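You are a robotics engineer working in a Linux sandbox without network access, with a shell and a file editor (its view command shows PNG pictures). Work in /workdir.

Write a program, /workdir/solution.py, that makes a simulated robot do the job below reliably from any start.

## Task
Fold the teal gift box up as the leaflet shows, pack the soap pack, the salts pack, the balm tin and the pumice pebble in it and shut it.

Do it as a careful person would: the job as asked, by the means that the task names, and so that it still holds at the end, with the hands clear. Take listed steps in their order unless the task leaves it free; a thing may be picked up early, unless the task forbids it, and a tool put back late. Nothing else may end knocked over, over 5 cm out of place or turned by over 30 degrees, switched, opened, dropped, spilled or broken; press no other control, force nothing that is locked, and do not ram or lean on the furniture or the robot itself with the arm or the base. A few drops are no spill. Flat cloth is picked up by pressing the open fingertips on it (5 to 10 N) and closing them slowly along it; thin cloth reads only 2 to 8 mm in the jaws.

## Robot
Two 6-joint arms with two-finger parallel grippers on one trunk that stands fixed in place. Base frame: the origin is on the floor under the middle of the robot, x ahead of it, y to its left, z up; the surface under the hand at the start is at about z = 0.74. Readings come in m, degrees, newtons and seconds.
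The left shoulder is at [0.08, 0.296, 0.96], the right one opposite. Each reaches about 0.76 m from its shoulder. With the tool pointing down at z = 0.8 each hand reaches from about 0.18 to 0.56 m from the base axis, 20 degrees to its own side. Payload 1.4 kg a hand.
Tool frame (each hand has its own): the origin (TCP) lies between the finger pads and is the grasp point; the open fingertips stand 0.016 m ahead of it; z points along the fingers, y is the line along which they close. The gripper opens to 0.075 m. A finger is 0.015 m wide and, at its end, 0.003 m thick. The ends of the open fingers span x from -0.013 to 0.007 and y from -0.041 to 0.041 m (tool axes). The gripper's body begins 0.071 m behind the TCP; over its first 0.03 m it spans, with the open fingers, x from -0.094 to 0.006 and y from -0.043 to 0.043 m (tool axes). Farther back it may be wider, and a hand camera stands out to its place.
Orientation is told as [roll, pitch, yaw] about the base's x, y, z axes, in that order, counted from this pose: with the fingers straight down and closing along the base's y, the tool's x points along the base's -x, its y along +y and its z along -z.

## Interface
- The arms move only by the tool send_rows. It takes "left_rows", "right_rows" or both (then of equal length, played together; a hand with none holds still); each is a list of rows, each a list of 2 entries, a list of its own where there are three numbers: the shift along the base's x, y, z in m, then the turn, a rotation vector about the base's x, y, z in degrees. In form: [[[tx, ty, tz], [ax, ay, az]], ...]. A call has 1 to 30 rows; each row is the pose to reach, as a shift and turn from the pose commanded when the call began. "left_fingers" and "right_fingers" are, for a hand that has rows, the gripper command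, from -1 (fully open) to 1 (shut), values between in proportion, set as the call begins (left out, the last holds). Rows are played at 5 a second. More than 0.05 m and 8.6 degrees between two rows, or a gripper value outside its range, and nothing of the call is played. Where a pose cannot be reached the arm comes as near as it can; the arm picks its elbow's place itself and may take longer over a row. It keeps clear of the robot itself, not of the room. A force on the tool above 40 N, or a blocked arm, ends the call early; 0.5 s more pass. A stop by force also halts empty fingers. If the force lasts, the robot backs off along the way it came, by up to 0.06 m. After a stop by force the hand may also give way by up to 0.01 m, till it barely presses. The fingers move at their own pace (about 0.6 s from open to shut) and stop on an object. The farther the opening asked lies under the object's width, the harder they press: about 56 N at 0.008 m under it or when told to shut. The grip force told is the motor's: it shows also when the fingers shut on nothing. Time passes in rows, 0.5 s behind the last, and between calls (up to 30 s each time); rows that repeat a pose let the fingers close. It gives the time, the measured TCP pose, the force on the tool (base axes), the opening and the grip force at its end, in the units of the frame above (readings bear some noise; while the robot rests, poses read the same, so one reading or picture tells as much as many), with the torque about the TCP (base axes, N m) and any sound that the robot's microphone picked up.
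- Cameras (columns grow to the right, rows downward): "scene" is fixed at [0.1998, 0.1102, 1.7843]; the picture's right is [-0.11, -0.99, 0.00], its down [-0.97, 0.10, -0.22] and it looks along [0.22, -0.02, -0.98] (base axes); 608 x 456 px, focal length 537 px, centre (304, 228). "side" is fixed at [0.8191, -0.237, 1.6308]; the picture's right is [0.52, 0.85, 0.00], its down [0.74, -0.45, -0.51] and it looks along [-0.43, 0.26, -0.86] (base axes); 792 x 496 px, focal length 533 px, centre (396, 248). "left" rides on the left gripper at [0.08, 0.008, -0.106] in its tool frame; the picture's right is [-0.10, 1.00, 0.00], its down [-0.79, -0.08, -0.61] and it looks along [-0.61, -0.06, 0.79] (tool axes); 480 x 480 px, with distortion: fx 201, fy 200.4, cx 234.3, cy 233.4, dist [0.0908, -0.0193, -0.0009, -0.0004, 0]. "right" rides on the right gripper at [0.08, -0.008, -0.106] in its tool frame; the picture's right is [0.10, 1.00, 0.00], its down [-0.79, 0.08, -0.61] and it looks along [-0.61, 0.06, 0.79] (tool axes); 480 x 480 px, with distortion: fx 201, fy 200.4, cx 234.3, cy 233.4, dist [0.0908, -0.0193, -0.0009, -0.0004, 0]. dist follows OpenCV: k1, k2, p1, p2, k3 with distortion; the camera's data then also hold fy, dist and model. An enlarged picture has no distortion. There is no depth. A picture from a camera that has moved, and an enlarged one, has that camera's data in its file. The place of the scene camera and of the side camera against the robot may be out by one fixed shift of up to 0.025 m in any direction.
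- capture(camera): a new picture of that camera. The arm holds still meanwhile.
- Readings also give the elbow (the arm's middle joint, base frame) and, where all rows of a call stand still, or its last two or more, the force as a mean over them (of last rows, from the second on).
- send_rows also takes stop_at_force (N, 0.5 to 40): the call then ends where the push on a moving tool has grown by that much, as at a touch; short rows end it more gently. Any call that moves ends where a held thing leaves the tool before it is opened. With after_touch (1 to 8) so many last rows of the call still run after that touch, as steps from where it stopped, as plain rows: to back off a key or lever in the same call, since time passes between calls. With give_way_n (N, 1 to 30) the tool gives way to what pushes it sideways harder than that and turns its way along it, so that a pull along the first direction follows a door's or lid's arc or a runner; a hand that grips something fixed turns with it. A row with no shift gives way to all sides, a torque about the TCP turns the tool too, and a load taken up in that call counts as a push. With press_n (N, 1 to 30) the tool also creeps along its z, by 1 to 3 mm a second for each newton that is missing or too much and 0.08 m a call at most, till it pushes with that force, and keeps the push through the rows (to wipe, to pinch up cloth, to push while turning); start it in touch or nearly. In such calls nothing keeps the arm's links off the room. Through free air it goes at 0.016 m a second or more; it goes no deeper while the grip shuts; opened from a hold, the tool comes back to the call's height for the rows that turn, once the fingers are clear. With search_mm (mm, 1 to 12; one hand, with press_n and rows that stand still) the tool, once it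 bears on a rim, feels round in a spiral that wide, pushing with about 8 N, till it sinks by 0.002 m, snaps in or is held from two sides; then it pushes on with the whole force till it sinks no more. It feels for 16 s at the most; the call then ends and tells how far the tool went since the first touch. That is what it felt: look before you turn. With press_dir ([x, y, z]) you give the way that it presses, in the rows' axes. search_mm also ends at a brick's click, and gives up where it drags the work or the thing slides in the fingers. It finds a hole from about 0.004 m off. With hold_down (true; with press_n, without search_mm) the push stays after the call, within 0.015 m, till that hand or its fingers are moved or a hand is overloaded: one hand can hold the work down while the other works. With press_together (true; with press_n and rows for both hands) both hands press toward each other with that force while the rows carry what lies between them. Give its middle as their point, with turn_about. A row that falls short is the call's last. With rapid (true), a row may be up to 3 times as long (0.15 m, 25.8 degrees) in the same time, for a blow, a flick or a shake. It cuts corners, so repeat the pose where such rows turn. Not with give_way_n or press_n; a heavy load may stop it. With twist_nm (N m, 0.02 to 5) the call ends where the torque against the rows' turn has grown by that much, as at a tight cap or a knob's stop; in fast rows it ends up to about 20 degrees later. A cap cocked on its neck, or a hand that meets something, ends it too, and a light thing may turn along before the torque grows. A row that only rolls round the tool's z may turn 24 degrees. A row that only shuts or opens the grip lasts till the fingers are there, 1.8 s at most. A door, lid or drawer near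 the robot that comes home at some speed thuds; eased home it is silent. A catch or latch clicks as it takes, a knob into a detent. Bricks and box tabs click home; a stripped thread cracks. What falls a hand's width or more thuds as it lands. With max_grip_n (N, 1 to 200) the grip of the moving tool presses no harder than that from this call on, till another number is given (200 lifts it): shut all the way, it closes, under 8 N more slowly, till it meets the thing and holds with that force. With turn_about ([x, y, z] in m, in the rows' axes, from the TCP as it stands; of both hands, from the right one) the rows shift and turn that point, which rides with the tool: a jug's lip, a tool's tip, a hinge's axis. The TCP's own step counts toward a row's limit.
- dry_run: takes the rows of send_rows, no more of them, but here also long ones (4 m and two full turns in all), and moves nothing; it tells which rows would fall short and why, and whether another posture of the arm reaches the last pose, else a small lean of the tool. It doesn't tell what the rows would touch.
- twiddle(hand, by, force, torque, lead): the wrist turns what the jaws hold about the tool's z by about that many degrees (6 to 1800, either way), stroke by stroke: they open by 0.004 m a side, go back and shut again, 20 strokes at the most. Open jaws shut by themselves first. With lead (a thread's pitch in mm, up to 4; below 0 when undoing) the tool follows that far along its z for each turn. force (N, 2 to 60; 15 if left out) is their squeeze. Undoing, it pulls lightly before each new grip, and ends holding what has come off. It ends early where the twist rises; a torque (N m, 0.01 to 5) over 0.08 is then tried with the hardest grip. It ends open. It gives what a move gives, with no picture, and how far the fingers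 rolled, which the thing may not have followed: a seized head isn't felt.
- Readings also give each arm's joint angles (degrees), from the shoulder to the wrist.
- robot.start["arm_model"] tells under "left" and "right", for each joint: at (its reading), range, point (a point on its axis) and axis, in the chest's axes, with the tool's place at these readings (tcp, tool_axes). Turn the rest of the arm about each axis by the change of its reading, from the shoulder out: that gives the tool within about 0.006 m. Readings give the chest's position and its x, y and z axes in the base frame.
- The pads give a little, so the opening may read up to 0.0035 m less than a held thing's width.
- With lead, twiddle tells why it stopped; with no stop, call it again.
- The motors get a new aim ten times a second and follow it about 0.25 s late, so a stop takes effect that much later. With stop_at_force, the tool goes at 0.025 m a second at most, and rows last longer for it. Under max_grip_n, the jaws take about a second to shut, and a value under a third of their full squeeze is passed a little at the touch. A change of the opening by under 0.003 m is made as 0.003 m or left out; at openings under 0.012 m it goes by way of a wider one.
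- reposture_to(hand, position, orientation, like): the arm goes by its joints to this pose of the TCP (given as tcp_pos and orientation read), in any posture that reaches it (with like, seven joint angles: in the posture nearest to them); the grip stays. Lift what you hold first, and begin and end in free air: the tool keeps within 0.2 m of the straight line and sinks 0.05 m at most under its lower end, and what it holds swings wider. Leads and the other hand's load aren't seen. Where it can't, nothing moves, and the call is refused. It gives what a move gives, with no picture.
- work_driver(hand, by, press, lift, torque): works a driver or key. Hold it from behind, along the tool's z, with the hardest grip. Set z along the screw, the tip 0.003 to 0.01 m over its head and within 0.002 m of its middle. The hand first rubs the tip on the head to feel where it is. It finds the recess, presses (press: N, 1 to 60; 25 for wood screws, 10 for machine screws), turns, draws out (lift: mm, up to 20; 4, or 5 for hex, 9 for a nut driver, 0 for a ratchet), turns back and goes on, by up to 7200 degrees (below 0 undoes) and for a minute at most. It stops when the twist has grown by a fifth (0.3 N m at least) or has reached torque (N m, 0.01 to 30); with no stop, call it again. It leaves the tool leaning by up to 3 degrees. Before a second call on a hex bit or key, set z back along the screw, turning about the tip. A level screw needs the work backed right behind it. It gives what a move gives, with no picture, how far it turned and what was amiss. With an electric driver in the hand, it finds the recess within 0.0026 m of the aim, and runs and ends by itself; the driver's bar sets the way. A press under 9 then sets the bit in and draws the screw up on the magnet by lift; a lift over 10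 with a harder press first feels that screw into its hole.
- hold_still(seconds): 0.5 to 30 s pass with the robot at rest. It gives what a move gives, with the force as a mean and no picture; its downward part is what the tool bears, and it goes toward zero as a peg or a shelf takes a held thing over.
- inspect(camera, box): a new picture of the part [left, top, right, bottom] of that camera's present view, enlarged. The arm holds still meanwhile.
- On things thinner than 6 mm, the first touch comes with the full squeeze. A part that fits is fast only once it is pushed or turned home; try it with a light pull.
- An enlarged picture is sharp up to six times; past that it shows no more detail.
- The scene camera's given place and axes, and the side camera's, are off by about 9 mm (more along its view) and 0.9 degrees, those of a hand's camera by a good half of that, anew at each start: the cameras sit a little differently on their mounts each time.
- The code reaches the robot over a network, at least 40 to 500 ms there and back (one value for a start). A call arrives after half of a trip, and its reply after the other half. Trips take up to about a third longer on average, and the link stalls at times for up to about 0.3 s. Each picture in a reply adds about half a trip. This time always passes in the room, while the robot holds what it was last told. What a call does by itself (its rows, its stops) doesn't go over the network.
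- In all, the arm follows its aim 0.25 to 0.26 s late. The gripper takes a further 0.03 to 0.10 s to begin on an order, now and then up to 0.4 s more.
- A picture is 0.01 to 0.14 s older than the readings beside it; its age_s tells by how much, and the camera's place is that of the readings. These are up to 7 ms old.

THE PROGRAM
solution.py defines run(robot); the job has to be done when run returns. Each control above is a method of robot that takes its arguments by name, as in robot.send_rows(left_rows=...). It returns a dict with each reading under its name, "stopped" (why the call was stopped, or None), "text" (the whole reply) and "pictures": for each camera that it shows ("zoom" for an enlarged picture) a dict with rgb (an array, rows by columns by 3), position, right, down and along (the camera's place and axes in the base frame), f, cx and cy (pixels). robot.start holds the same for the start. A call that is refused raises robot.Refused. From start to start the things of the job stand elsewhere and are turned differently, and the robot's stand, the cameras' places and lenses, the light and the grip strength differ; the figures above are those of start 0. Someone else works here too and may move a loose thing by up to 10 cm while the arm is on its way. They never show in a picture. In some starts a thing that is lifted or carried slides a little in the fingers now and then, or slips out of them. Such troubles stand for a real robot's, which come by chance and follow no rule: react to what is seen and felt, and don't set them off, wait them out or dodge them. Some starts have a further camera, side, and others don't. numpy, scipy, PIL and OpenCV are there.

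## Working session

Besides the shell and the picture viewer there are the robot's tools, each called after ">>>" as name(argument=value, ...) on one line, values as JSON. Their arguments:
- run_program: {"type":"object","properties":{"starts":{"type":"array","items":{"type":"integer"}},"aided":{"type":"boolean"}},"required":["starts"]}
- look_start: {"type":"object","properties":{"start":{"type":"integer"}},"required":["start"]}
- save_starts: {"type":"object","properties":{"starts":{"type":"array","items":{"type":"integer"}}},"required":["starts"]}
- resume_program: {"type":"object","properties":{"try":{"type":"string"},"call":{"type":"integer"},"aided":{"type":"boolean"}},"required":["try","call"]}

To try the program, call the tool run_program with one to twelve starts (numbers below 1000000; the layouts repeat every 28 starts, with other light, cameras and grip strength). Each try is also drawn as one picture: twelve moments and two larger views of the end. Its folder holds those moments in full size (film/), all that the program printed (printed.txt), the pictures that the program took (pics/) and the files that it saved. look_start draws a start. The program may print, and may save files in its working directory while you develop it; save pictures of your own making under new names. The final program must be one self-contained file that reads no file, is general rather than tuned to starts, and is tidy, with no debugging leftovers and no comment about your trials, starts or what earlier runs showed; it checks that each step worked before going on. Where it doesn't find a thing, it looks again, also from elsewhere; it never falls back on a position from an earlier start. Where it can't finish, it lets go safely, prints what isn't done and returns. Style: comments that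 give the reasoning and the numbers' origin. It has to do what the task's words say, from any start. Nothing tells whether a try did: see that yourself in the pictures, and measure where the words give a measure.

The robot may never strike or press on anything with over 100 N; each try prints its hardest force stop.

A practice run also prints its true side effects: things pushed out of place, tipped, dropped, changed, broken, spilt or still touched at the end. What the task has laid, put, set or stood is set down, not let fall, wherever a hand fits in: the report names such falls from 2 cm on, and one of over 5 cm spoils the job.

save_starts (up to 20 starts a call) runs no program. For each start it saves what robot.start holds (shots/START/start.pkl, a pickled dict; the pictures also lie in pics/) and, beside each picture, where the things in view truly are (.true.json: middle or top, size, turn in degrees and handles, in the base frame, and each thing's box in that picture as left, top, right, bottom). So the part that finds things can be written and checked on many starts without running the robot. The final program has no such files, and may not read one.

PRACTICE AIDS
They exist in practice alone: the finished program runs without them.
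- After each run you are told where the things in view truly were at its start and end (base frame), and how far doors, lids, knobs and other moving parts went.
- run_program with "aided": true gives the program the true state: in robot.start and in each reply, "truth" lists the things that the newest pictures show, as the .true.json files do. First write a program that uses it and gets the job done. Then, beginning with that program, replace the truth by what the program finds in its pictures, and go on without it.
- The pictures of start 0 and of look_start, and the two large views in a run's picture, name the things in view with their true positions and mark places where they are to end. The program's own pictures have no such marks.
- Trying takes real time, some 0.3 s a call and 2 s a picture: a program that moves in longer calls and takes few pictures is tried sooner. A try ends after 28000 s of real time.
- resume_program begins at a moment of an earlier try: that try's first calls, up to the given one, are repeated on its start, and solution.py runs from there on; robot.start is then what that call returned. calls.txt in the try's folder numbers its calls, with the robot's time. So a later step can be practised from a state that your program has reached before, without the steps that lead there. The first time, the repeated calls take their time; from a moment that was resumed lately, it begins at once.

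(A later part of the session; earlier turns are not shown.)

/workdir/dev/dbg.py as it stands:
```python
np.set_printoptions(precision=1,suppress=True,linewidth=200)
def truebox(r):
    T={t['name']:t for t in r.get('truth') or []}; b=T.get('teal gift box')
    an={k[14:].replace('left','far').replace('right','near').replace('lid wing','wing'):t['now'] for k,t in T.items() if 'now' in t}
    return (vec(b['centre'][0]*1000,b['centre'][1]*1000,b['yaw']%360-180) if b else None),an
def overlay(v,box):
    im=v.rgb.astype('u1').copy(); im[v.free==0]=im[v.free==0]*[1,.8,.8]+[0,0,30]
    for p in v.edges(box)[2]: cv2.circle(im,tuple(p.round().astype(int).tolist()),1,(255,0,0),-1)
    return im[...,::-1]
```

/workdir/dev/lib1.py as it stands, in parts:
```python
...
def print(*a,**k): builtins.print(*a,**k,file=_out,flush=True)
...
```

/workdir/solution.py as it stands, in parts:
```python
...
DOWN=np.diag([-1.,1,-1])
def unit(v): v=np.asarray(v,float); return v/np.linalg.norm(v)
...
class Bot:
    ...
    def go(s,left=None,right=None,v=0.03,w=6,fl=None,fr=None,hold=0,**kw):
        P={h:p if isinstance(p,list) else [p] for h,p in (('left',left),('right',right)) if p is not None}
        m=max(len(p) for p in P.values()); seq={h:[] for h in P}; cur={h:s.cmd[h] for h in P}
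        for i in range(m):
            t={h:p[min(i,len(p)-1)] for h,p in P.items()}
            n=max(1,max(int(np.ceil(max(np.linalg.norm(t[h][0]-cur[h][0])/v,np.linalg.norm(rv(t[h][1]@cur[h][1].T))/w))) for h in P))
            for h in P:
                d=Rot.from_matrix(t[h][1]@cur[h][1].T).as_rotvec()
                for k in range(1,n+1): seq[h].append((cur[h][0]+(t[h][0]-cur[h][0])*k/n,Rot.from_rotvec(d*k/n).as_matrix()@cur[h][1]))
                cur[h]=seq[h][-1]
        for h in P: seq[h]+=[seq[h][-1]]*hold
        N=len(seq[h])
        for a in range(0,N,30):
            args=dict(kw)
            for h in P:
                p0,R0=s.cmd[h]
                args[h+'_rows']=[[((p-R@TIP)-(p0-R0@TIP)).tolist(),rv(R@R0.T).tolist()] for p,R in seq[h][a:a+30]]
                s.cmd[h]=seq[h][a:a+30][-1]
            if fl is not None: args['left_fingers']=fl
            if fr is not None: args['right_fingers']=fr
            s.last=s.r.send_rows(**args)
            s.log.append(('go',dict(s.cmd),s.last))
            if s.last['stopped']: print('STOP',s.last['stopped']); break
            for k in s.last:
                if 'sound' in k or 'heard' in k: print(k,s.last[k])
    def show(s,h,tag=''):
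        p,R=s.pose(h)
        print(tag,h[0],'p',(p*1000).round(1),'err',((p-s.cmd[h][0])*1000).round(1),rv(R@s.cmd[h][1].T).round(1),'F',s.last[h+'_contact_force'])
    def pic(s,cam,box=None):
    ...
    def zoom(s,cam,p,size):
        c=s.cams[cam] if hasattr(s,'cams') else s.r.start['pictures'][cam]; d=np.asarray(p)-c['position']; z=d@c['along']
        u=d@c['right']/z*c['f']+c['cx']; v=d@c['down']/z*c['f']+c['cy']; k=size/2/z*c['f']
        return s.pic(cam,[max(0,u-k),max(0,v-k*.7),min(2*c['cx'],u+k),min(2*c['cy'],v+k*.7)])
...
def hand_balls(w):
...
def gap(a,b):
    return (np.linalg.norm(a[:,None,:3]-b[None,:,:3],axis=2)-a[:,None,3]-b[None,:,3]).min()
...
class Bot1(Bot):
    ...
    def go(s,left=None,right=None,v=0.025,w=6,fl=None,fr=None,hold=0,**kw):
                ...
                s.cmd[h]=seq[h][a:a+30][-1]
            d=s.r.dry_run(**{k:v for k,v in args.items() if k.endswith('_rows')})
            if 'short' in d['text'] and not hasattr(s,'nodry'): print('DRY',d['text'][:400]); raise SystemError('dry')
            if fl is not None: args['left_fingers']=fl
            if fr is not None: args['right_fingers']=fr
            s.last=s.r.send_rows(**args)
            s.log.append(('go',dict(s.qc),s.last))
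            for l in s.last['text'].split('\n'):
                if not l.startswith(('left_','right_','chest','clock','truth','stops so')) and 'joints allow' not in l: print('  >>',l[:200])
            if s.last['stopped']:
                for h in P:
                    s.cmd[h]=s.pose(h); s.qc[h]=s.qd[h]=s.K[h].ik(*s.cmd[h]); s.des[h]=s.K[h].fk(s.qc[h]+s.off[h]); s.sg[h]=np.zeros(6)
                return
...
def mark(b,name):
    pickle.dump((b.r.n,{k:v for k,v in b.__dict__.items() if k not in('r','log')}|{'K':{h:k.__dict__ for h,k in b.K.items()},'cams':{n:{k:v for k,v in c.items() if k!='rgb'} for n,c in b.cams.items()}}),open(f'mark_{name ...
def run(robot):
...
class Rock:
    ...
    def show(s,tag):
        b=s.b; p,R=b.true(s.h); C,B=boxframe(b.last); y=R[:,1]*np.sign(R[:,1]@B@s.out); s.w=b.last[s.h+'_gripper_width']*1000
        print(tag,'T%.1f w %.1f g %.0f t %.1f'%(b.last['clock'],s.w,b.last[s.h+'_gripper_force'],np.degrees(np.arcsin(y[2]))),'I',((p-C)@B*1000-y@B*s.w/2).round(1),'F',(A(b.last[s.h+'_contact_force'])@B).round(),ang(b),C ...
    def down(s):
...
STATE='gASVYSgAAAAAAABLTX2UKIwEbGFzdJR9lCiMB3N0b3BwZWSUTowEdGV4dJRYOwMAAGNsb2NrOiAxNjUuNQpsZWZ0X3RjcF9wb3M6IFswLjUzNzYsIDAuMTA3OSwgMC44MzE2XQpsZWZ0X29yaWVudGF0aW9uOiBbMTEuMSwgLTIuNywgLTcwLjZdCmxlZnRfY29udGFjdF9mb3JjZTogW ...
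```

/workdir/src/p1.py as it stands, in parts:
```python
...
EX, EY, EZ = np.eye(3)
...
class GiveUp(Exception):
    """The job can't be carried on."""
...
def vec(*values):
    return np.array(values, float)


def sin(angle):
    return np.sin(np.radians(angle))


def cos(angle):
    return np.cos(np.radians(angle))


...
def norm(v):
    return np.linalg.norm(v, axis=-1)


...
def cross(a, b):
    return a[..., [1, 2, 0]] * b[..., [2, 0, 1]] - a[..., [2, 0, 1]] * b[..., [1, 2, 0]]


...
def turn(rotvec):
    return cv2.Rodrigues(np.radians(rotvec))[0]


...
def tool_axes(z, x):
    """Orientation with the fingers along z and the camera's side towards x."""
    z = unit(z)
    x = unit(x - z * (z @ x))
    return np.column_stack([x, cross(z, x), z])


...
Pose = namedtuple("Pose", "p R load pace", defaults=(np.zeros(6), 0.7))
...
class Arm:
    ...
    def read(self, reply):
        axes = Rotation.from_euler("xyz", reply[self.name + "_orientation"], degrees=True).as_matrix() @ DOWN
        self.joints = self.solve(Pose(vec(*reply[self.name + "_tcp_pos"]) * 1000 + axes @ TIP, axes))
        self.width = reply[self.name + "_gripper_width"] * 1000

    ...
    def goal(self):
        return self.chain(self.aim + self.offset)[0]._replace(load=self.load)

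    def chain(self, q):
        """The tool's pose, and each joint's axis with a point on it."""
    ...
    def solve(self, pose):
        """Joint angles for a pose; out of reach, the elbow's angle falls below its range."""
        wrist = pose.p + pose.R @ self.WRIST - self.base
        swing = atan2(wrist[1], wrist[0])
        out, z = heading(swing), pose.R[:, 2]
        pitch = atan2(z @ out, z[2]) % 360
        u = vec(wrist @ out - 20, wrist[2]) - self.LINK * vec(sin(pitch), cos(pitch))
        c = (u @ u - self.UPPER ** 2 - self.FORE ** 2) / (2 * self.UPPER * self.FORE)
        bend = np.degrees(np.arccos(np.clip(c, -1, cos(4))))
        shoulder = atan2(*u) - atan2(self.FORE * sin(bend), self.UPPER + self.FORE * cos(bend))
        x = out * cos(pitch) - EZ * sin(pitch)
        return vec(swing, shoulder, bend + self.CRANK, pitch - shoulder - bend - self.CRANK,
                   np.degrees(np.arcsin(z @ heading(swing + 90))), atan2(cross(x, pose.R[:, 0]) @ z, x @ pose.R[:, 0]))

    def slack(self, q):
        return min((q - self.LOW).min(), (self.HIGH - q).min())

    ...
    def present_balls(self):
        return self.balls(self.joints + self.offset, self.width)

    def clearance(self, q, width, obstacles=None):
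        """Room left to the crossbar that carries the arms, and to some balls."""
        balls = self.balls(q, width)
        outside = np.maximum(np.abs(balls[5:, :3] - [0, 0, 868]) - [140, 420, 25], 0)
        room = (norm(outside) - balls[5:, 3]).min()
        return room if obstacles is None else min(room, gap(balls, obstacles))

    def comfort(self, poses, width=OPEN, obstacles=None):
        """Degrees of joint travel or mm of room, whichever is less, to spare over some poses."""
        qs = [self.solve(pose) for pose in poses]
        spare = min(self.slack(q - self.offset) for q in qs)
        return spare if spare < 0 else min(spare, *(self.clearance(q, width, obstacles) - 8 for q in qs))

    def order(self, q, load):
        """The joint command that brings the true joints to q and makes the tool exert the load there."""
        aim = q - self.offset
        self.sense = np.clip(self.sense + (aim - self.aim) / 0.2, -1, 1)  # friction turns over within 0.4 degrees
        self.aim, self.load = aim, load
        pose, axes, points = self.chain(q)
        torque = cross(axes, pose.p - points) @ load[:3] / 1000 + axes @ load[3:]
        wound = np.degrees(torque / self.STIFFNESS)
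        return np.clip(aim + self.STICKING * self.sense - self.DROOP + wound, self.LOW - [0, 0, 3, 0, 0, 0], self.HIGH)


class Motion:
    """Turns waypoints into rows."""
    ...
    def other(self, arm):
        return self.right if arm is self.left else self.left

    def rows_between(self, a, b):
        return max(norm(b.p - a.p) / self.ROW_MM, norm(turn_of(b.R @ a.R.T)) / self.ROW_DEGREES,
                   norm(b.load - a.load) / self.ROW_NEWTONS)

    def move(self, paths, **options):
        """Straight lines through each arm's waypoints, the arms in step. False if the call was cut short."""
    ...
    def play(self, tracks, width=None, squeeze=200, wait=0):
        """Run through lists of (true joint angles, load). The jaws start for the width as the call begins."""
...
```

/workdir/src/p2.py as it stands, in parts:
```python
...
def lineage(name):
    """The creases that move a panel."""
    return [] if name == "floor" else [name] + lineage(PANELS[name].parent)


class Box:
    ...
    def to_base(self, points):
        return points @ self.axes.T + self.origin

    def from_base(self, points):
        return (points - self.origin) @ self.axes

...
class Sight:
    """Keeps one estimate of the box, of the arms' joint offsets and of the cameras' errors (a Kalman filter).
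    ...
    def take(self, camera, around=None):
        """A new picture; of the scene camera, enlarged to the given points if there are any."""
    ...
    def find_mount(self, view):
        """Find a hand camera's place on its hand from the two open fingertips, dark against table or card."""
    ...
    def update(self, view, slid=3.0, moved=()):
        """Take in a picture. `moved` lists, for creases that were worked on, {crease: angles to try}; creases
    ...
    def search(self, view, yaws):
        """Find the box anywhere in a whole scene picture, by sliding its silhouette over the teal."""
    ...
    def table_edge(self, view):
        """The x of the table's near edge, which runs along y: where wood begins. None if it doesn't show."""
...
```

View /workdir/pics/t.png

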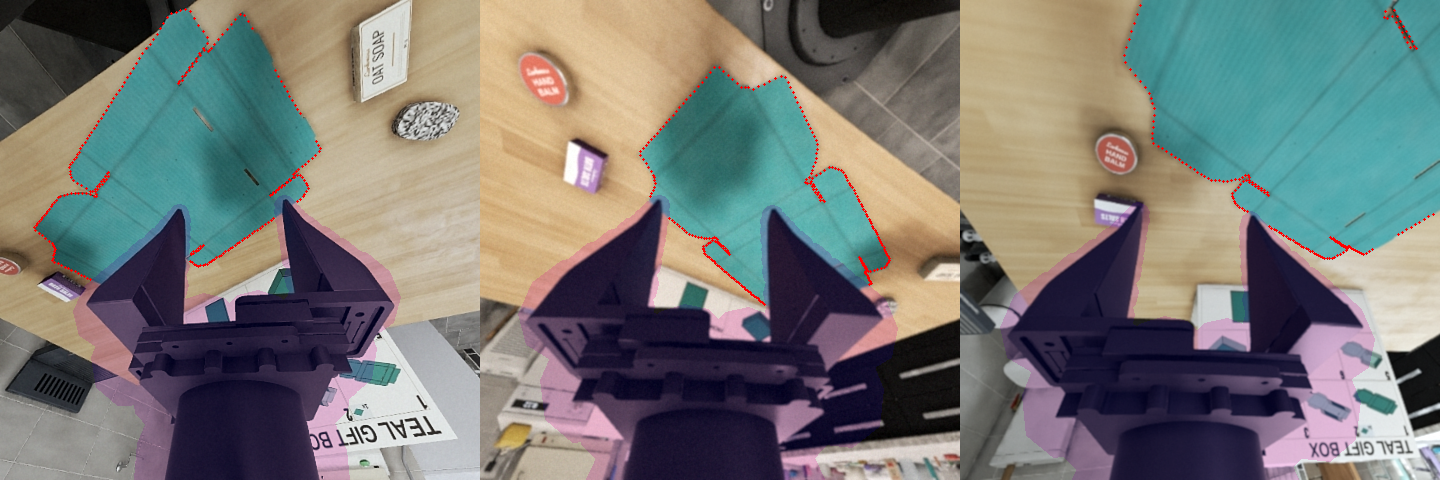

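```bash
cd /workdir; python3 - <<'E'
s=open('/workdir/src/p1.py').read()
s=s.replace("np.clip(c, -1, 1)","np.clip(c, -1, cos(4))").replace("wound, self.LOW, self.HIGH)","wound, self.LOW - [0, 0, 3, 0, 0, 0], self.HIGH)")
open('/workdir/src/p1.py','w').write(s)
E
cat > dev/o.py <<'E'
import pickle,time,sys,os
for f in ('src/p1','src/p2','src/p3','dev/dbg'):
    if os.path.exists(f'/workdir/{f}.py'): exec(compile(open(f'/workdir/{f}.py').read(),f'/workdir/{f}.py','exec'))
class Fake: pass
r=Fake(); r.start=pickle.load(open('/workdir/shots/0/start.pkl','rb')); m=Motion(r)
E
cat > dev/a7.py <<'E'
exec(open('dev/o.py').read())
def rng(arm,p,out,be,xs):
    al=cross(EZ,out)*xs; ts=np.arange(-40,61,5); ok=[]
    for t in ts:
        u=out*cos(t)+EZ*sin(t); R=turn(u*be)@tool_axes(out*sin(t)-EZ*cos(t),al)
        ok.append(arm.comfort([Pose(p+u*28,R)],62)>1)
    t=ts[ok]; return (t.max()-t.min(),t.min(),t.max(),be,xs) if len(t) else (0,0,0,0,0)
for y in (100,30,-50,-150):
  print('y',y)
  for x in range(210,370,25):
    print(x,'  '.join('%d..%d b%d x%d'%max(rng(m.left,vec(x,y,743),-EX,s*be,xs) for xs in (1,-1) for s in (1,-1))[1:] for be in (0,15,30,40)))
E
python3 dev/a7.py
```

```text
y 100
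210 20..55 b0 x-1  20..60 b15 x-1  20..60 b30 x-1  10..60 b40 x1
235 -5..55 b0 x-1  5..60 b15 x-1  5..60 b30 x-1  0..60 b40 x1
260 -15..50 b0 x-1  -15..55 b15 x-1  -15..60 b30 x-1  -15..60 b40 x-1
285 -20..45 b0 x-1  -20..50 b15 x-1  -20..60 b30 x1  -20..60 b40 x-1
310 -30..40 b0 x-1  -30..50 b15 x-1  -25..60 b30 x1  -25..60 b40 x1
335 -40..40 b0 x-1  -35..45 b15 x-1  -35..55 b30 x1  -35..60 b40 x1
360 -40..35 b0 x-1  -40..45 b15 x1  -40..50 b30 x1  -40..55 b40 x1
y 30
210 20..50 b0 x-1  20..60 b15 x-1  20..60 b30 x-1  20..60 b40 x-1
235 -5..50 b0 x-1  5..60 b15 x-1  5..60 b30 x-1  5..60 b40 x-1
260 -15..45 b0 x-1  -15..55 b15 x-1  -15..60 b30 x-1  -15..60 b40 x-1
285 -20..40 b0 x-1  -20..50 b15 x-1  -20..60 b30 x-1  -20..60 b40 x-1
310 -30..35 b0 x-1  -30..45 b15 x-1  -30..55 b30 x-1  -25..60 b40 x-1
335 -40..30 b0 x-1  -40..40 b15 x-1  -35..50 b30 x-1  -30..55 b40 x-1
360 -40..30 b0 x-1  -40..35 b15 x-1  -40..45 b30 x-1  -40..60 b40 x1
y -50
210 20..45 b0 x-1  20..60 b15 x-1  20..60 b30 x-1  20..60 b40 x-1
235 -5..40 b0 x-1  5..55 b15 x-1  5..60 b30 x-1  5..60 b40 x-1
260 -15..35 b0 x-1  -15..50 b15 x-1  -15..60 b30 x-1  -15..60 b40 x-1
285 -20..30 b0 x-1  -20..45 b15 x-1  -20..60 b30 x-1  -25..60 b40 x-1
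310 -30..25 b0 x-1  -30..40 b15 x-1  -30..55 b30 x-1  -30..60 b40 x-1
335 -40..20 b0 x-1  -40..35 b15 x-1  -35..50 b30 x-1  -35..60 b40 x-1
360 -40..15 b0 x-1  -40..30 b15 x-1  -40..45 b30 x-1  -40..55 b40 x-1
y -150
210 0..0 b0 x0  20..45 b15 x-1  20..60 b30 x-1  20..60 b40 x-1
235 -5..10 b0 x-1  5..40 b15 x-1  5..60 b30 x-1  5..60 b40 x-1
260 -15..5 b0 x-1  -15..30 b15 x-1  -15..55 b30 x-1  -15..60 b40 x-1
285 -20..0 b0 x-1  -20..25 b15 x-1  -20..50 b30 x-1  -25..60 b40 x-1
310 -30..-5 b0 x-1  -30..20 b15 x-1  -30..40 b30 x-1  -30..55 b40 x-1
335 -40..-10 b0 x-1  -40..15 b15 x-1  -40..35 b30 x-1  -35..50 b40 x-1
360 -40..-20 b0 x-1  -40..10 b15 x-1  -40..30 b30 x-1  -40..40 b40 x-1
```

```bash
cd /workdir; cat > src/p3.py <<'E'
# ----------------------------------------------------------------------------------------------- the job

class Flap:
    """One hand's poses at a flap, in the plane across its crease.

    The jaws straddle the flap: the inner fingertip is on the box's side of the crease, the outer pad at the free
    edge. `rock` leans the hand towards the box; `lean` tilts it along the crease, which only helps the reach.
    """

    def __init__(self, box, name, arm, along, facing, lean):
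        self.box, self.name, self.arm, self.lean = box, name, arm, lean
        panel = PANELS["wall top" if name == "inner wall" else name]  # the inner wall rises with the narrow wall top
        self.out = panel.out
        self.crease = panel.crease + panel.axis * along + EZ * CARD / 2
        self.length = ((PANELS[name].corners - self.crease) @ self.out).max()
        self.facing = panel.axis * facing
        self.first, self.last = -3.0, 0.0  # how far the hand may rock

    def ray(self, angle):
        return self.out * cos(angle) + EZ * sin(angle)

    def axes(self, rock):
        return turn(self.ray(rock) * self.lean) @ tool_axes(self.ray(rock - 90), self.facing)

    def straddle(self, rock, width, press=0.0, inside=0.0, above=0.0, pace=0.7, both=False):
        """The inner tip `inside` the crease, pressing; with `both`, the outer tip bears a third of that."""
        tip = self.crease - self.out * inside + EZ * above
        jaw = self.ray(rock) * width
        return self.box.pose(tip + jaw / 2, self.axes(rock), -EZ * press, tip + both * jaw / 3, pace=pace)

    def by_faces(self, angle, radius, press=0.0, torque=0.0, pace=0.7):
        """The flap between the pads, at this angle, with the tips `radius` from the crease."""
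        return self.box.pose(self.crease + self.ray(angle) * radius, self.axes(angle - 90), -EZ * press,
                             torque=cross(self.out, EZ) * torque, pace=pace)


class Job:
    def __init__(self, robot):
        self.motion = Motion(robot)
        self.left, self.right = self.arms = self.motion.arms
        self.sight = Sight(robot, self.arms)
        self.box = self.sight.box
        self.edge = None  # x of the table's near edge

    # ------------------------------------------------------------------------------------ getting about

    def go(self, arm, *poses, **options):
        return self.motion.move({arm: poses}, **options)

    def rest_pose(self, arm):
        return Pose(vec(270, 480 * arm.side, 940), turn(EZ * 40 * arm.side) @ DOWN)

    def route(self, arm, goal, width):
        """Joint angles that lead up, across and down to a pose, by the lowest way that is clear."""
        start = arm.goal
        others, card = self.motion.other(arm).present_balls(), self.box.balls()
        rest = arm.solve(self.rest_pose(arm))

        def column(pose, height):
            """Straight up from a pose, drawing in towards the shoulder where the arm is too short for that."""
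            qs = []
            for z in np.linspace(pose.p[2], max(pose.p[2], height), 2 + int(max(height - pose.p[2], 0) / 40)):
                q = arm.solve(Pose(vec(*pose.p[:2], z), pose.R))
                qs.append(np.clip(q, arm.LOW + arm.offset, arm.HIGH + arm.offset))
            return qs if pose.p[2] < height else qs[:1]

        def across(a, b):
            rows = self.motion.rows_between(arm.chain(a)[0], arm.chain(b)[0])
            return list(np.linspace(a, b, 2 + int(max(rows / 0.8, np.abs(b - a).max() / 7))))[1:]

        best = None
        for detour, height in itertools.product((False, True), (75, 120, 180, 260)):
            up, down = column(start, TABLE + height), column(goal, TABLE + height)[::-1]
            middle = across(up[-1], rest) + across(rest, down[0]) if detour else across(up[-1], down[0])
            room = 99
            for q in middle[:-1]:
                balls = arm.balls(q, width)
                room = min(room, arm.clearance(q, width, others), gap(balls, card), balls[:, 2].min() - TABLE - 30)
            if best is None or room > best[0] + 3:
                best = room, up[1:] + middle + down[1:]
            if room > 12:
                break
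        note("route %s %.0f" % (arm.name, best[0]), best[0] < 12)  #D
        return [(q, np.zeros(6)) for q in best[1]]

    def travel(self, arm, goal, width=OPEN):
        for _ in range(3):
            if self.motion.play({arm: self.route(arm, goal, max(width or 0, arm.width))}, width):
                return
        raise GiveUp(f"the {arm.name} arm does not get to where it is needed")

    def park(self, *arms):
        for arm in arms:
            if norm(arm.goal.p - self.rest_pose(arm).p) > 40:
                self.travel(arm, self.rest_pose(arm))

    # ------------------------------------------------------------------------------------------ looking

    def look(self, arm, slid=3.0, moved=()):
        view = self.sight.take(arm.name)
        if not self.sight.update(view, slid, moved):
            note("LOST %.2f" % self.sight.matched)  #D
            scene = self.sight.take("scene")
            self.sight.search(scene, np.arange(-60, 61, 6))
            if not (self.sight.update(scene, 30, moved) | self.sight.update(view, 10, moved)):
                raise GiveUp("the box is not seen in the shape it should have")
        keep(view, self)  #D
        return view

    def find_blank(self):
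        self.park(*self.arms)
        self.box.numbers[:2] = 450, 0
        for _ in range(3):
            scene = self.sight.take("scene")
            self.sight.search(scene, np.arange(-180, 180, 6))
            if self.sight.update(scene, 30):
                break
        else:
            raise GiveUp("the flat blank is not in view")
        edges = []
        for x, y, z, yaw in ((400, 240, 940, 0), (330, 170, 930, -75)):
            self.motion.move({arm: [Pose(vec(x, y * arm.side, z), turn(EZ * yaw * arm.side) @ DOWN, pace=0.9)]
                              for arm in self.arms}, width=OPEN)
            for arm in self.arms:
                self.sight.find_mount(self.sight.take(arm.name))
                view = self.look(arm, 0.5)
        for arm in self.arms:
            self.travel(arm, Pose(vec(400, 290 * arm.side, 880), turn(EZ * -95 * arm.side) @ DOWN))
            edges.append(self.sight.table_edge(self.look(arm, 0.5)))
        note("edges %s" % edges)  #D
        self.edge = np.mean([e for e in edges if e])

    # ----------------------------------------------------------------------------------- moving the box

    def slide(self, x, y, yaw=0.0):
        """Slide the blank under two fingertips, one near each end: they grip the card better than the table does."""
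        spots = {self.left: vec(0, 115, CARD), self.right: vec(0, -250, CARD)}
        for attempt in range(5):
            target = Box(np.r_[x, y, yaw, self.box.numbers[3:]])
            errors = np.array([target.to_base(spot) - self.box.to_base(spot) for spot in spots.values()])
            note("slide %s" % errors[:, :2].ravel())  #D
            if (np.abs(errors) < [4, 12, 1]).all():
                return
            axes = {}
            for arm, spot in spots.items():
                out = unit((self.box.to_base(spot) - arm.base) * [1, 1, 0])
                axes[arm] = tool_axes(out * sin(12) - EZ * cos(12), -out)

            def at(arm, box, above=0.0, press=0.0, pace=0.7):
                return Pose(box.to_base(spots[arm] + EZ * above), axes[arm], vec(0, 0, -press, 0, 0, 0), pace)

            if not attempt:
                for arm in self.arms:
                    self.travel(arm, at(arm, self.box, 60), 0)
                    self.look(arm)
            self.motion.move({arm: [at(arm, self.box, 12), at(arm, self.box, 0, 0, 0.15), at(arm, self.box, 0, 4),
                                    at(arm, target, 0, 4, 0.25), at(arm, target, 0, 4), at(arm, target, 0, 4),
                                    at(arm, target, 10, 0, 0.1), at(arm, target, 60)] for arm in self.arms})
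            self.box.numbers[:3] = x, y, yaw
            self.look(self.left, 15)
            self.look(self.right, 1)

    # -------------------------------------------------------------------------------------------- flaps

    def plan_flap(self, name, box):
        """The arm and stance that can rock farthest at a flap, leaning along the crease no more than needed."""
        raised = box.balls([other for other in PANELS if name not in lineage(other)])
        raised = raised[raised[:, 2] > TABLE + 8]
        plans = []
        spots = {"side": (-50, 0, 50), "wing": (-20, 20), "wall": (0,), "flap": (-40, 0, 40)}[name[-4:]]
        for arm, along, facing, lean in itertools.product(self.arms, spots, (1, -1), (0, 12, -12, 24, -24, 36, -36)):
            flap = Flap(box, name, arm, along, facing, lean)

            def spare(rock, above=0):
                pose = flap.straddle(rock, 50, above=above)
                spare = arm.slack(arm.solve(pose) - arm.offset)
                if spare < 2:
                    return spare
                hand = hand_balls(pose, 55)
                palm = hand[:len(PALM)]
                return min(arm.comfort([pose], 60), (palm[:, 2] - palm[:, 3]).min() - TABLE - 6,
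                           gap(hand, raised) if len(raised) else 99)

            room = min(spare(-3), spare(0, 30))
            if room < 2:
                continue
            flap.last = max(itertools.takewhile(lambda rock: spare(rock) > 2, (20, 30, 40, 45, 50, 55)), default=0)
            if box.to_base(flap.crease + flap.out * 30)[0] < self.edge:  # overhanging: the outer finger can dip
                flap.first = min(itertools.takewhile(lambda rock: spare(rock) > 2, (-10, -15, -20)), default=-3)
            plans.append((min(flap.last, 55) - 0.3 * flap.first - 0.3 * abs(lean) + 0.3 * min(room, 15), flap))
        return max(plans, key=lambda plan: plan[0])[1] if plans else None

    def raise_flap(self, name, flap):
        arm, length = flap.arm, flap.length
        note("flap %s %s c%s f%s lean %d %d..%d" % (name, arm.name, flap.crease, flap.facing, flap.lean, flap.first, flap.last))  #D
        self.park(self.motion.other(arm))
        self.travel(arm, flap.straddle(0, OPEN, inside=12, above=30))
        self.look(arm)
        for _ in range(6):
            angle = self.box[name]
            if angle > 29:
                break
            first, both = flap.first, flap.first > -5
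            self.go(arm, flap.straddle(first, OPEN, 0, 12, 10), flap.straddle(first, OPEN, 0, 12, pace=0.15),
                    flap.straddle(first, OPEN, 20, 12, both=both))
            tip(flap, "down")  #D
            width = length * cos(angle - first) - 7
            self.go(arm, flap.straddle(first, width + 4, 20, both=both), width=width, wait=3)
            tip(flap, "pinch")  #D
            self.go(arm, *[flap.straddle(rock, arm.width, 20) for rock in np.linspace(first, flap.last, 10)[1:]])
            tip(flap, "rock")  #D
            self.go(arm, flap.straddle(flap.last, OPEN, 5), width=OPEN, wait=2)
            self.go(arm, flap.straddle(flap.last, OPEN, above=8), flap.straddle(0, OPEN, inside=12, above=30))
            self.look(arm, 8, [{name: range(0, 70, 3)}])
            tip(flap, "rest")  #D
        angle = self.box[name]
        reach = length * cos(angle)
        inside = (OPEN - reach) / 2
        self.go(arm, flap.straddle(0, OPEN, inside=inside, above=30), flap.straddle(0, OPEN, inside=inside, above=2, pace=0.3))
        tip(flap, "low")  #D
        self.go(arm, flap.by_faces(90, 2 + length * (1 - sin(angle)), pace=0.15), width=0, wait=1)
        tip(flap, "grasp")  #D
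        radius = arm.pose.p[2] - TABLE - CARD
        top = 90 + min(flap.last, 43 if "side" in name else 60)
        self.go(arm, *[flap.by_faces(a, radius, 2, 0.15) for a in np.linspace(90, top, 8)], wait=2)
        tip(flap, "over")  #D
        self.go(arm, *[flap.by_faces(a, radius) for a in np.linspace(top, 90, 4)])
        self.go(arm, flap.by_faces(90, radius), width=OPEN, wait=2)
        self.go(arm, flap.by_faces(90, 60))
        self.look(arm, 10, [{name: range(30, 120, 3)}])
        tip(flap, "done")  #D


E
cat >> dev/dbg.py <<'E'
import builtins,pickle,base64,traceback,os
G={'out':None,'n':0,'last':None,'an':{},'tb':None,'views':[]}
def log(*a):
    if G['out'] is None: G['out']=open('out.txt','w')
    builtins.print(*a,file=G['out'],flush=True)
AB={n:''.join(w[0] for w in n.split()) for n in CREASES}; AB['far wing']='fW'; AB['near wing']='nW'
def angs(box=None):
    box=box or G['job'].box
    return ' '.join('%s%s/%.0f'%(AB[n],'%.0f'%G['an'][n] if n in G['an'] else '?',box[n]) for n in CREASES if (abs(G['an'].get(n,0))>2 or abs(box[n])>3) and G.setdefault('pr',{}).get(n)!=(k:=(round(G['an'].get(n,0)/3),round(box[n]/3))) and not G['pr'].update({n:k}))
def note(s,on=True):
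    if on and G['last']: log('#%d T%.0f'%(G['n'],G['last']['clock']),s,angs())
def tip(f,tag):
    a=f.arm; P=a.pose; b=f.box; y=P.R[:,1]@b.axes; y*=np.sign(y@f.out); I=b.from_base(P.p)-y*a.width/2-f.crease
    note('%s w%.1f g%.0f t%.0f I(%.0f %.1f) F%s B%s'%(tag,a.width,G['last'][a.name+'_gripper_force'],np.degrees(np.arcsin(y[2])),I@f.out,I[2],(vec(*G['last'][a.name+'_contact_force'])@b.axes).round().astype(int),None if G['tb'] is None else (G['tb']-b.numbers[:3]).round().astype(int)))
def where(a,tag):
    b=G['job'].box; note('%s %s p%s e%s w%.1f g%.0f F%s B%s'%(tag,a.name[0],b.from_base(a.pose.p).round().astype(int),((a.pose.p-a.goal.p)@b.axes).round().astype(int),a.width,G['last'][a.name+'_gripper_force'],(vec(*G['last'][a.name+'_contact_force'])@b.axes).round().astype(int),None if G['tb'] is None else (G['tb']-b.numbers[:3]).round().astype(int)))
def keep(v,job): cv2.imwrite('v%03d.jpg'%G['n'],overlay(v,job.box))
def snap(p=(0,0,25),size=400,cam=None):
    cams=G['cams']; cam=cam or ('side' if 'side' in cams else 'scene'); c=cams[cam]; d=G['job'].box.to_base(vec(*p))/1000-c['position']; z=d@c['along']
    u=d@c['right']/z*c['f']+c['cx']; v=d@c['down']/z*c['f']+c['cy']; k=size/2000/z*c['f']
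    try: cv2.imwrite('s%03d.jpg'%G['n'],G['spy'].inspect(camera=cam,box=[int(b) for b in (max(0,u-k),max(0,v-k*.7),min(2*c['cx'],u+k),min(2*c['cy'],v+k*.7))])['pictures']['zoom']['rgb'][...,::-1])
    except Exception as e: log('snap',e)
class Spy:
    def __init__(s,r): s._r=r; s.start=r.start; s.Refused=r.Refused
    def __getattr__(s,k):
        if k.startswith('_'): raise AttributeError(k)
        def g(**kw):
            G['n']+=1; r=getattr(s._r,k)(**kw)
            if r.get('truth'):
                tb,an=truebox(r); G['an']=an; G['tb']=tb
            if k=='send_rows':
                G['last']=r
                for l in r['text'].split('\n'):
                    if not l.startswith(('left_','right_','chest','clock','truth','stops so')) and 'joints allow' not in l: log('  >>',G['n'],l.replace('(the readings are from after the stop)','').replace('; the commanded pose is now the measured one','').replace('approached as far as the arm can','')[:170])
            return r
        return g
def mark(name):
    j=G['job']; S=j.sight
    d=dict(n=G['n'],cams=G['cams'],state=S.state,cov=S.cov,mounts=S.mounts,arms=[{k:v for k,v in a.__dict__.items() if k!='offset'} for a in j.arms],job={k:v for k,v in j.__dict__.items() if k not in('motion','left','right','arms','sight','box')},last={k:v for k,v in G['last'].items() if k not in('truth','text','pictures')})
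    pickle.dump(d,open(f'mark_{name}.pkl','wb')); log('MARK',name,G['n'])
def restore(d,spy):
    spy.start=dict(d['last'],pictures={k:dict(c,rgb=np.zeros(c['shape'],'u1')) for k,c in d['cams'].items()}); j=G['job']=Job(spy); S=j.sight
    S.state[:]=d['state']; S.cov=d['cov']; S.mounts=d['mounts']; j.__dict__.update(d['job']); G.update(n=d['n'],cams=d['cams'],last=d['last'])
    for a,x in zip(j.arms,d['arms']): a.__dict__.update(x)
    return j
def run(robot):
    spy=G['spy']=Spy(robot)
    if 'STATE' in globals(): j=restore(pickle.loads(base64.b64decode(STATE)),spy)
    else:
        j=G['job']=Job(spy); G['last']=robot.start; G['cams']={n:dict({k:v for k,v in c.items() if k!='rgb'},shape=c['rgb'].shape) for n,c in robot.start['pictures'].items()}
    try: main(j)
    except Exception: log(traceback.format_exc()[-500:])
E
cat > b.sh <<'E'
cd /workdir; cat src/p[0-9].py dev/dbg.py dev/main.py > solution.py
if [ -n "$1" ]; then echo "STATE='$(base64 -w0 runs/$1/mark_$2.pkl)'" >> solution.py; grep "MARK $2 " runs/$1/out.txt; fi
python3 -m py_compile solution.py
E
cat > o.sh <<'E'
cd /workdir/runs; n=$(ls | sort -V | tail -1 | cut -c1-3); for d in ${n}_*; do echo "== $d"; sed -n "/${1:-.}/,\$p" $d/out.txt | tr -s ' ' | grep -Ev "${2:-XXXX}"; done
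E
chmod +x b.sh o.sh; cat > dev/main.py <<'E'
def main(j):
    j.find_blank()
    x=j.edge+18+101.5 if j.edge>240 else max(280,j.edge+72)+101.5
    j.slide(x,j.box.to_base(vec(0,-80,0))[1]+80)
    mark('slid')
    for n in ('near side','far side'):
        j.raise_flap(n,j.plan_flap(n,j.box)); mark(n[0])
E
./b.sh
```

```text
(no output)
```

>>> run_program(starts=[0,5,7,15], aided=true)

```text
start 0: the program ran to its end; ended at 267 s after 133 calls; force stops 5, the hardest at 46 N; side effects: none; picture: runs/037_start0/film.png
truly, at the start (base frame, m): teal gift box middle [0.386, 0.062, 0.741], turned -159.0 degrees; soap pack middle [0.326, 0.433, 0.751], turned -120.0 degrees; teal gift box inside top [0.387, 0.061, 0.743], turned -159.0 degrees; salts pack middle [0.531, -0.302, 0.751], turned -141.0 degrees; balm tin middle [0.316, -0.292, 0.75], turned 1.0 degrees; pumice pebble middle [0.446, 0.416, 0.751], turned 67.0 degrees; teal gift box inner wall middle [0.325, 0.221, 0.741], turned to 0.0 degrees (shut 90.0, open 0.0); teal gift box right back ear middle [0.311, -0.091, 0.741], turned to 0.0 degrees (shut 90.0, open 0.0); teal gift box wall top middle [0.335, 0.196, 0.741], turned to -0.0 degrees (shut 90.0, open 0.0); teal gift box front wall middle [0.344, 0.17, 0.741], turned to -0.0 degrees (shut 90.0, open 0.0); teal gift box right lid wing middle [0.361, -0.194, 0.741], turned to 0.0 degrees (shut 90.0, open 0.0); teal gift box back wall middle [0.428, -0.046, 0.741], turned to -0.0 degrees (shut 90.0, open 0.0); teal gift box right side middle [0.269, 0.017, 0.741], turned to 0.0 degrees (shut 90.0, open 0.0); teal gift box left front ear middle [0.461, 0.217, 0.741], turned to -0.0 degrees (shut 90.0, open 0.0);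 teal gift box right front ear middle [0.227, 0.126, 0.741], turned to -0.0 degrees (shut 90.0, open 0.0); teal gift box lid middle [0.468, -0.149, 0.741], turned to 0.0 degrees (shut 90.0, open 0.0)
truly, at the end (base frame, m): teal gift box middle [0.368, 0.038, 0.742], turned -168.0 degrees; soap pack middle [0.326, 0.433, 0.751], turned -120.0 degrees; teal gift box inside top [0.368, 0.036, 0.743], turned -168.0 degrees; salts pack middle [0.537, -0.31, 0.751], turned -148.0 degrees; balm tin middle [0.313, -0.303, 0.75], turned 2.0 degrees; pumice pebble middle [0.446, 0.416, 0.751], turned 67.0 degrees; teal gift box left side middle [0.475, 0.062, 0.764], turned to 70.0 degrees (shut 90.0, open 0.0); teal gift box left front ear middle [0.45, 0.176, 0.764], turned to -0.0 degrees (shut 90.0, open 0.0); teal gift box front wall middle [0.343, 0.151, 0.742], turned to 0.1 degrees (shut 90.0, open 0.0); teal gift box wall top middle [0.337, 0.178, 0.742], turned to 0.4 degrees (shut 90.0, open 0.0); teal gift box inner wall middle [0.331, 0.204, 0.742], turned to 0.4 degrees (shut 90.0, open 0.0); teal gift box left back ear middle [0.5, -0.051, 0.764], turned to 0.1 degrees (shut 90.0, open 0.0); teal gift box back wall middle [0.393, -0.075, 0.742], turned to -0.0 degrees (shut 90.0, open 0.0); teal gift box right side middle [0.245, 0.011, 0.742], turned to 0.5 degrees (shut 90.0, open 0.0); teal gift box right front ear middle [0.22, 0.126, 0.742], turned to 0.3 degrees (shut 90.0, open 0.0); gift box leaflet middle [0.727, 0.098, 0.873], turned -94.0 degrees
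truly, parts that move: teal gift box inner wall turns from 90 (shut) to 0 (open) degrees: 0 at the start, 0 to 0.5 on the way, 0.4 at the end; teal gift box right back ear turns from 90 (shut) to 0 (open) degrees: 0 at the start, 0 to 0.2 on the way, 0.1 at the end; teal gift box wall top turns from 90 (shut) to 0 (open) degrees: -0 at the start, -0 to 0.8 on the way, 0.4 at the end; teal gift box front wall turns from 90 (shut) to 0 (open) degrees: -0 at the start, -0 to 1 on the way, 0.1 at the end; teal gift box right lid wing turns from 90 (shut) to 0 (open) degrees: 0 at the start, 0 to 0 on the way, 0 at the end; teal gift box back wall turns from 90 (shut) to 0 (open) degrees: -0 at the start, -0 to 0.3 on the way, -0 at the end; teal gift box right side turns from 90 (shut) to 0 (open) degrees: 0 at the start, 0 to 0.5 on the way, 0.5 at the end; teal gift box left front ear turns from 90 (shut) to 0 (open) degrees: -0 at the start, -0 to 1.3 on the way, -0 at the end

start 5: the program ran to its end; ended at 149 s after 80 calls; force stops 0; side effects: none; picture: runs/037_start5/film.png
truly, at the start (base frame, m): teal gift box middle [0.491, 0.063, 0.741], turned 160.0 degrees; soap pack middle [0.351, 0.33, 0.751], turned -59.0 degrees; teal gift box inside top [0.49, 0.061, 0.743], turned 160.0 degrees; salts pack middle [0.509, -0.359, 0.751], turned -1.0 degrees; balm tin middle [0.416, -0.412, 0.75], turned 127.0 degrees; pumice pebble middle [0.503, 0.363, 0.751], turned -136.0 degrees; teal gift box right lid wing middle [0.305, -0.114, 0.741], turned to 0.0 degrees (shut 90.0, open 0.0); teal gift box lid middle [0.415, -0.15, 0.741], turned to 0.0 degrees (shut 90.0, open 0.0); teal gift box right back ear middle [0.334, -0.003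, 0.741], turned to 0.0 degrees (shut 90.0, open 0.0); teal gift box lid flap middle [0.379, -0.25, 0.741], turned to 0.0 degrees (shut 90.0, open 0.0); teal gift box right side middle [0.373, 0.105, 0.741], turned to 0.0 degrees (shut 90.0, open 0.0); teal gift box back wall middle [0.452, -0.046, 0.741], turned to -0.0 degrees (shut 90.0, open 0.0); teal gift box right front ear middle [0.412, 0.216, 0.741], turned to -0.0 degrees (shut 90.0, open 0.0); teal gift box left lid wing middle [0.523, -0.192, 0.741], turned to 0.0 degrees (shut 90.0, open 0.0); teal gift box front wall middle [0.53, 0.172, 0.741], turned to -0.0 degrees (shut 90.0, open 0.0); teal gift box left back ear middle [0.57, -0.088, 0.741], turned to 0.0 degrees (shut 90.0, open 0.0)
truly, at the end (base frame, m): teal gift box middle [0.419, 0.072, 0.742], turned 175.0 degrees; soap pack middle [0.351, 0.33, 0.751], turned -59.0 degrees; teal gift box inside top [0.419, 0.07, 0.743], turned 175.0 degrees; salts pack middle [0.509, -0.359, 0.751], turned -1.0 degrees; balm tin middle [0.416, -0.412, 0.75], turned 127.0 degrees; pumice pebble middle [0.503, 0.363, 0.751], turned -136.0 degrees; teal gift box left side middle [0.529, 0.062, 0.764], turned to 68.7 degrees (shut 90.0, open 0.0); teal gift box left front ear middle [0.539, 0.179, 0.764], turned to 0.1 degrees (shut 90.0, open 0.0); teal gift box front wall middle [0.429, 0.187, 0.742], turned to -0.1 degrees (shut 90.0, open 0.0); teal gift box wall top middle [0.432, 0.215, 0.742], turned to 0.3 degrees (shut 90.0, open 0.0); teal gift box left back ear middle [0.518, -0.053, 0.764], turned to 0.1 degrees (shut 90.0, open 0.0); teal gift box inner wall middle [0.434, 0.241, 0.742], turned to 0.1 degrees (shut 90.0, open 0.0); teal gift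 box back wall middle [0.409, -0.043, 0.742], turned to -0.1 degrees (shut 90.0, open 0.0); teal gift box right side middle [0.309, 0.082, 0.764], turned to 67.9 degrees (shut 90.0, open 0.0); teal gift box right front ear middle [0.319, 0.199, 0.764], turned to -0.9 degrees (shut 90.0, open 0.0); gift box leaflet middle [0.777, 0.028, 0.873], turned -91.0 degrees
truly, parts that move: teal gift box right lid wing turns from 90 (shut) to 0 (open) degrees: 0 at the start, 0 to 0 on the way, 0 at the end; teal gift box lid turns from 90 (shut) to 0 (open) degrees: 0 at the start, -0.8 to 0 on the way, 0 at the end; teal gift box right back ear turns from 90 (shut) to 0 (open) degrees: 0 at the start, 0 to 0 on the way, 0 at the end; teal gift box lid flap turns from 90 (shut) to 0 (open) degrees: 0 at the start, 0 to 0.2 on the way, 0.2 at the end; teal gift box right side turns from 90 (shut) to 0 (open) degrees: 0 at the start, 0 to 130.8 on the way, 67.9 at the end; teal gift box back wall turns from 90 (shut) to 0 (open) degrees: -0 at the start, -1.8 to 1.1 on the way, -0.1 at the end; teal gift box right front ear turns from 90 (shut) to 0 (open) degrees: -0 at the start, -1 to -0 on the way, -0.9 at the end; teal gift box left lid wing turns from 90 (shut) to 0 (open) degrees: 0 at the start, 0 to 0.2 on the way, 0.2 at the end

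start 7: the program ran to its end; ended at 135 s after 68 calls; force stops 0; side effects: none; picture: runs/037_start7/film.png
truly, at the start (base frame, m): teal gift box middle [0.422, -0.029, 0.741], turned 151.0 degrees; soap pack middle [0.407, 0.344, 0.751], turned 148.0 degrees; teal gift box inside top [0.421, -0.03, 0.743], turned 151.0 degrees; salts pack middle [0.516, -0.404, 0.751], turned -99.0 degrees; balm tin middle [0.42, -0.394, 0.75], turned 71.0 degrees; pumice pebble middle [0.562, 0.364, 0.751], turned 113.0 degrees; teal gift box right side middle [0.312, 0.031, 0.741], turned to 0.0 degrees (shut 90.0, open 0.0); teal gift box right front ear middle [0.368, 0.135, 0.741], turned to -0.0 degrees (shut 90.0, open 0.0); teal gift box front wall middle [0.477, 0.073, 0.741], turned to -0.0 degrees (shut 90.0, open 0.0); teal gift box right back ear middle [0.257, -0.07, 0.741], turned to 0.0 degrees (shut 90.0, open 0.0); teal gift box wall top middle [0.49, 0.097, 0.741], turned to -0.0 degrees (shut 90.0, open 0.0); teal gift box inner wall middle [0.503, 0.121, 0.741], turned to -0.0 degrees (shut 90.0, open 0.0); teal gift box back wall middle [0.367, -0.13, 0.741], turned to -0.0 degrees (shut 90.0, open 0.0); teal gift box lid flap middle [0.263, -0.321, 0.741], turned to 0.0 degrees (shut 90.0, open 0.0); teal gift box left side middle [0.532, -0.089, 0.741], turned to 0.0 degrees (shut 90.0, open 0.0); teal gift box left lid wing middle [0.414, -0.286, 0.741], turned to 0.0 degrees (shut 90.0, open 0.0)
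truly, at the end (base frame, m): teal gift box middle [0.38, -0.011, 0.742], turned 166.0 degrees; soap pack middle [0.407, 0.344, 0.751], turned 148.0 degrees; teal gift box inside top [0.379, -0.012, 0.743], turned 166.0 degrees; salts pack middle [0.516, -0.404, 0.751], turned -99.0 degrees; balm tin middle [0.424, -0.396, 0.75], turned 68.0 degrees; pumice pebble middle [0.562, 0.364, 0.751], turned 113.0 degrees; teal gift box left side middle [0.502, -0.04, 0.741], turned to -0.0 degrees (shut 90.0, open 0.0); teal gift box left back ear middle [0.474, -0.152, 0.742], turned to 1.4 degrees (shut 90.0, open 0.0); teal gift box back wall middle [0.352, -0.123, 0.742], turned to -0.0 degrees (shut 90.0, open 0.0); teal gift box left front ear middle [0.53, 0.074, 0.742], turned to 0.2 degrees (shut 90.0, open 0.0); teal gift box left lid wing middle [0.438, -0.261, 0.742], turned to 0.1 degrees (shut 90.0, open 0.0); teal gift box lid middle [0.326, -0.23, 0.741], turned to 0.0 degrees (shut 90.0, open 0.0); teal gift box front wall middle [0.407, 0.102, 0.742], turned to 0.1 degrees (shut 90.0, open 0.0); teal gift box wall top middle [0.414, 0.128, 0.742], turned to 0.0 degrees (shut 90.0, open 0.0); teal gift box right side middle [0.273, 0.016, 0.764], turned to 68.6 degrees (shut 90.0, open 0.0); teal gift box right back ear middle [0.245, -0.096, 0.764], turned to 0.0 degrees (shut 90.0, open 0.0)
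truly, parts that move: teal gift box right side turns from 90 (shut) to 0 (open) degrees: 0 at the start, 0 to 131 on the way, 68.6 at the end; teal gift box right front ear turns from 90 (shut) to 0 (open) degrees: -0 at the start, -0 to 0.1 on the way, 0 at the end; teal gift box front wall turns from 90 (shut) to 0 (open) degrees: -0 at the start, -0 to 0.3 on the way, 0.1 at the end; teal gift box right back ear turns from 90 (shut) to 0 (open) degrees: 0 at the start, 0 to 0 on the way, 0 at the end; teal gift box wall top turns from 90 (shut) to 0 (open) degrees: -0 at the start, -0 to 0.1 on the way, 0 at the end; teal gift box inner wall turns from 90 (shut) to 0 (open) degrees: -0 at the start, -0 to -0 on the way, -0 at the end; teal gift box back wall turns from 90 (shut) to 0 (open) degrees: -0 at the start, -0.5 to 0.2 on the way, -0 at the end; teal gift box lid flap turns from 90 (shut) to 0 (open) degrees: 0 at the start, 0 to 0 on the way, 0 at the end

start 15: the program ran to its end; ended at 162 s after 78 calls; force stops 1, the hardest at 40 N; side effects: none; picture: runs/037_start15/film.png
truly, at the start (base frame, m): teal gift box middle [0.51, 0.094, 0.741], turned -163.0 degrees; soap pack middle [0.426, 0.345, 0.751], turned 59.0 degrees; teal gift box inside top [0.511, 0.092, 0.743], turned -163.0 degrees; salts pack middle [0.568, -0.415, 0.751], turned 105.0 degrees; balm tin middle [0.445, -0.423, 0.75], turned -173.0 degrees; pumice pebble middle [0.581, 0.342, 0.751], turned -160.0 degrees; teal gift box inner wall middle [0.46, 0.256, 0.741], turned to 0.0 degrees (shut 90.0, open 0.0); teal gift box right front ear middle [0.356, 0.169, 0.741], turned to -0.0 degrees (shut 90.0, open 0.0); teal gift box wall top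 middle [0.468, 0.23, 0.741], turned to -0.0 degrees (shut 90.0, open 0.0); teal gift box front wall middle [0.476, 0.204, 0.741], turned to -0.0 degrees (shut 90.0, open 0.0); teal gift box right lid wing middle [0.468, -0.16, 0.741], turned to 0.0 degrees (shut 90.0, open 0.0)
truly, at the end (base frame, m): teal gift box middle [0.44, 0.087, 0.742], turned -175.0 degrees; soap pack middle [0.426, 0.345, 0.751], turned 59.0 degrees; teal gift box inside top [0.44, 0.086, 0.743], turned -175.0 degrees; salts pack middle [0.568, -0.415, 0.751], turned 105.0 degrees; balm tin middle [0.445, -0.423, 0.75], turned -173.0 degrees; pumice pebble middle [0.581, 0.342, 0.751], turned -160.0 degrees; teal gift box left side middle [0.55, 0.097, 0.764], turned to 69.2 degrees (shut 90.0, open 0.0); teal gift box left front ear middle [0.539, 0.214, 0.764], turned to 0.1 degrees (shut 90.0, open 0.0); teal gift box front wall middle [0.43, 0.203, 0.742], turned to -0.1 degrees (shut 90.0, open 0.0); teal gift box left back ear middle [0.56, -0.017, 0.764], turned to -0.4 degrees (shut 90.0, open 0.0); teal gift box wall top middle [0.427, 0.23, 0.742], turned to -0.1 degrees (shut 90.0, open 0.0); teal gift box inner wall middle [0.425, 0.257, 0.742], turned to 0.1 degrees (shut 90.0, open 0.0); teal gift box back wall middle [0.451, -0.028, 0.742], turned to -0.0 degrees (shut 90.0, open 0.0); teal gift box right side middle [0.33, 0.077, 0.764], turned to 68.0 degrees (shut 90.0, open 0.0); teal gift box right front ear middle [0.319, 0.194, 0.764], turned to 0.0 degrees (shut 90.0, open 0.0); teal gift box right back ear middle [0.34, -0.037, 0.764], turned to -0.8 degrees (shut 90.0, open 0.0)
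truly, parts that move: teal gift box inner wall turns from 90 (shut) to 0 (open) degrees: 0 at the start, 0 to 0.1 on the way, 0.1 at the end; teal gift box right front ear turns from 90 (shut) to 0 (open) degrees: -0 at the start, -0 to -0 on the way, 0 at the end; teal gift box wall top turns from 90 (shut) to 0 (open) degrees: -0 at the start, -0.1 to 0.1 on the way, -0.1 at the end; teal gift box front wall turns from 90 (shut) to 0 (open) degrees: -0 at the start, -0.3 to 0.1 on the way, -0.1 at the end; teal gift box right lid wing turns from 90 (shut) to 0 (open) degrees: 0 at the start, 0 to 0 on the way, 0 at the end; teal gift box right side turns from 90 (shut) to 0 (open) degrees: 0 at the start, 0 to 130.6 on the way, 68 at the end; teal gift box right back ear turns from 90 (shut) to 0 (open) degrees: 0 at the start, -0.8 to 0 on the way, -0.8 at the end; teal gift box left front ear turns from 90 (shut) to 0 (open) degrees: -0 at the start, -0 to 0.1 on the way, 0.1 at the end
```

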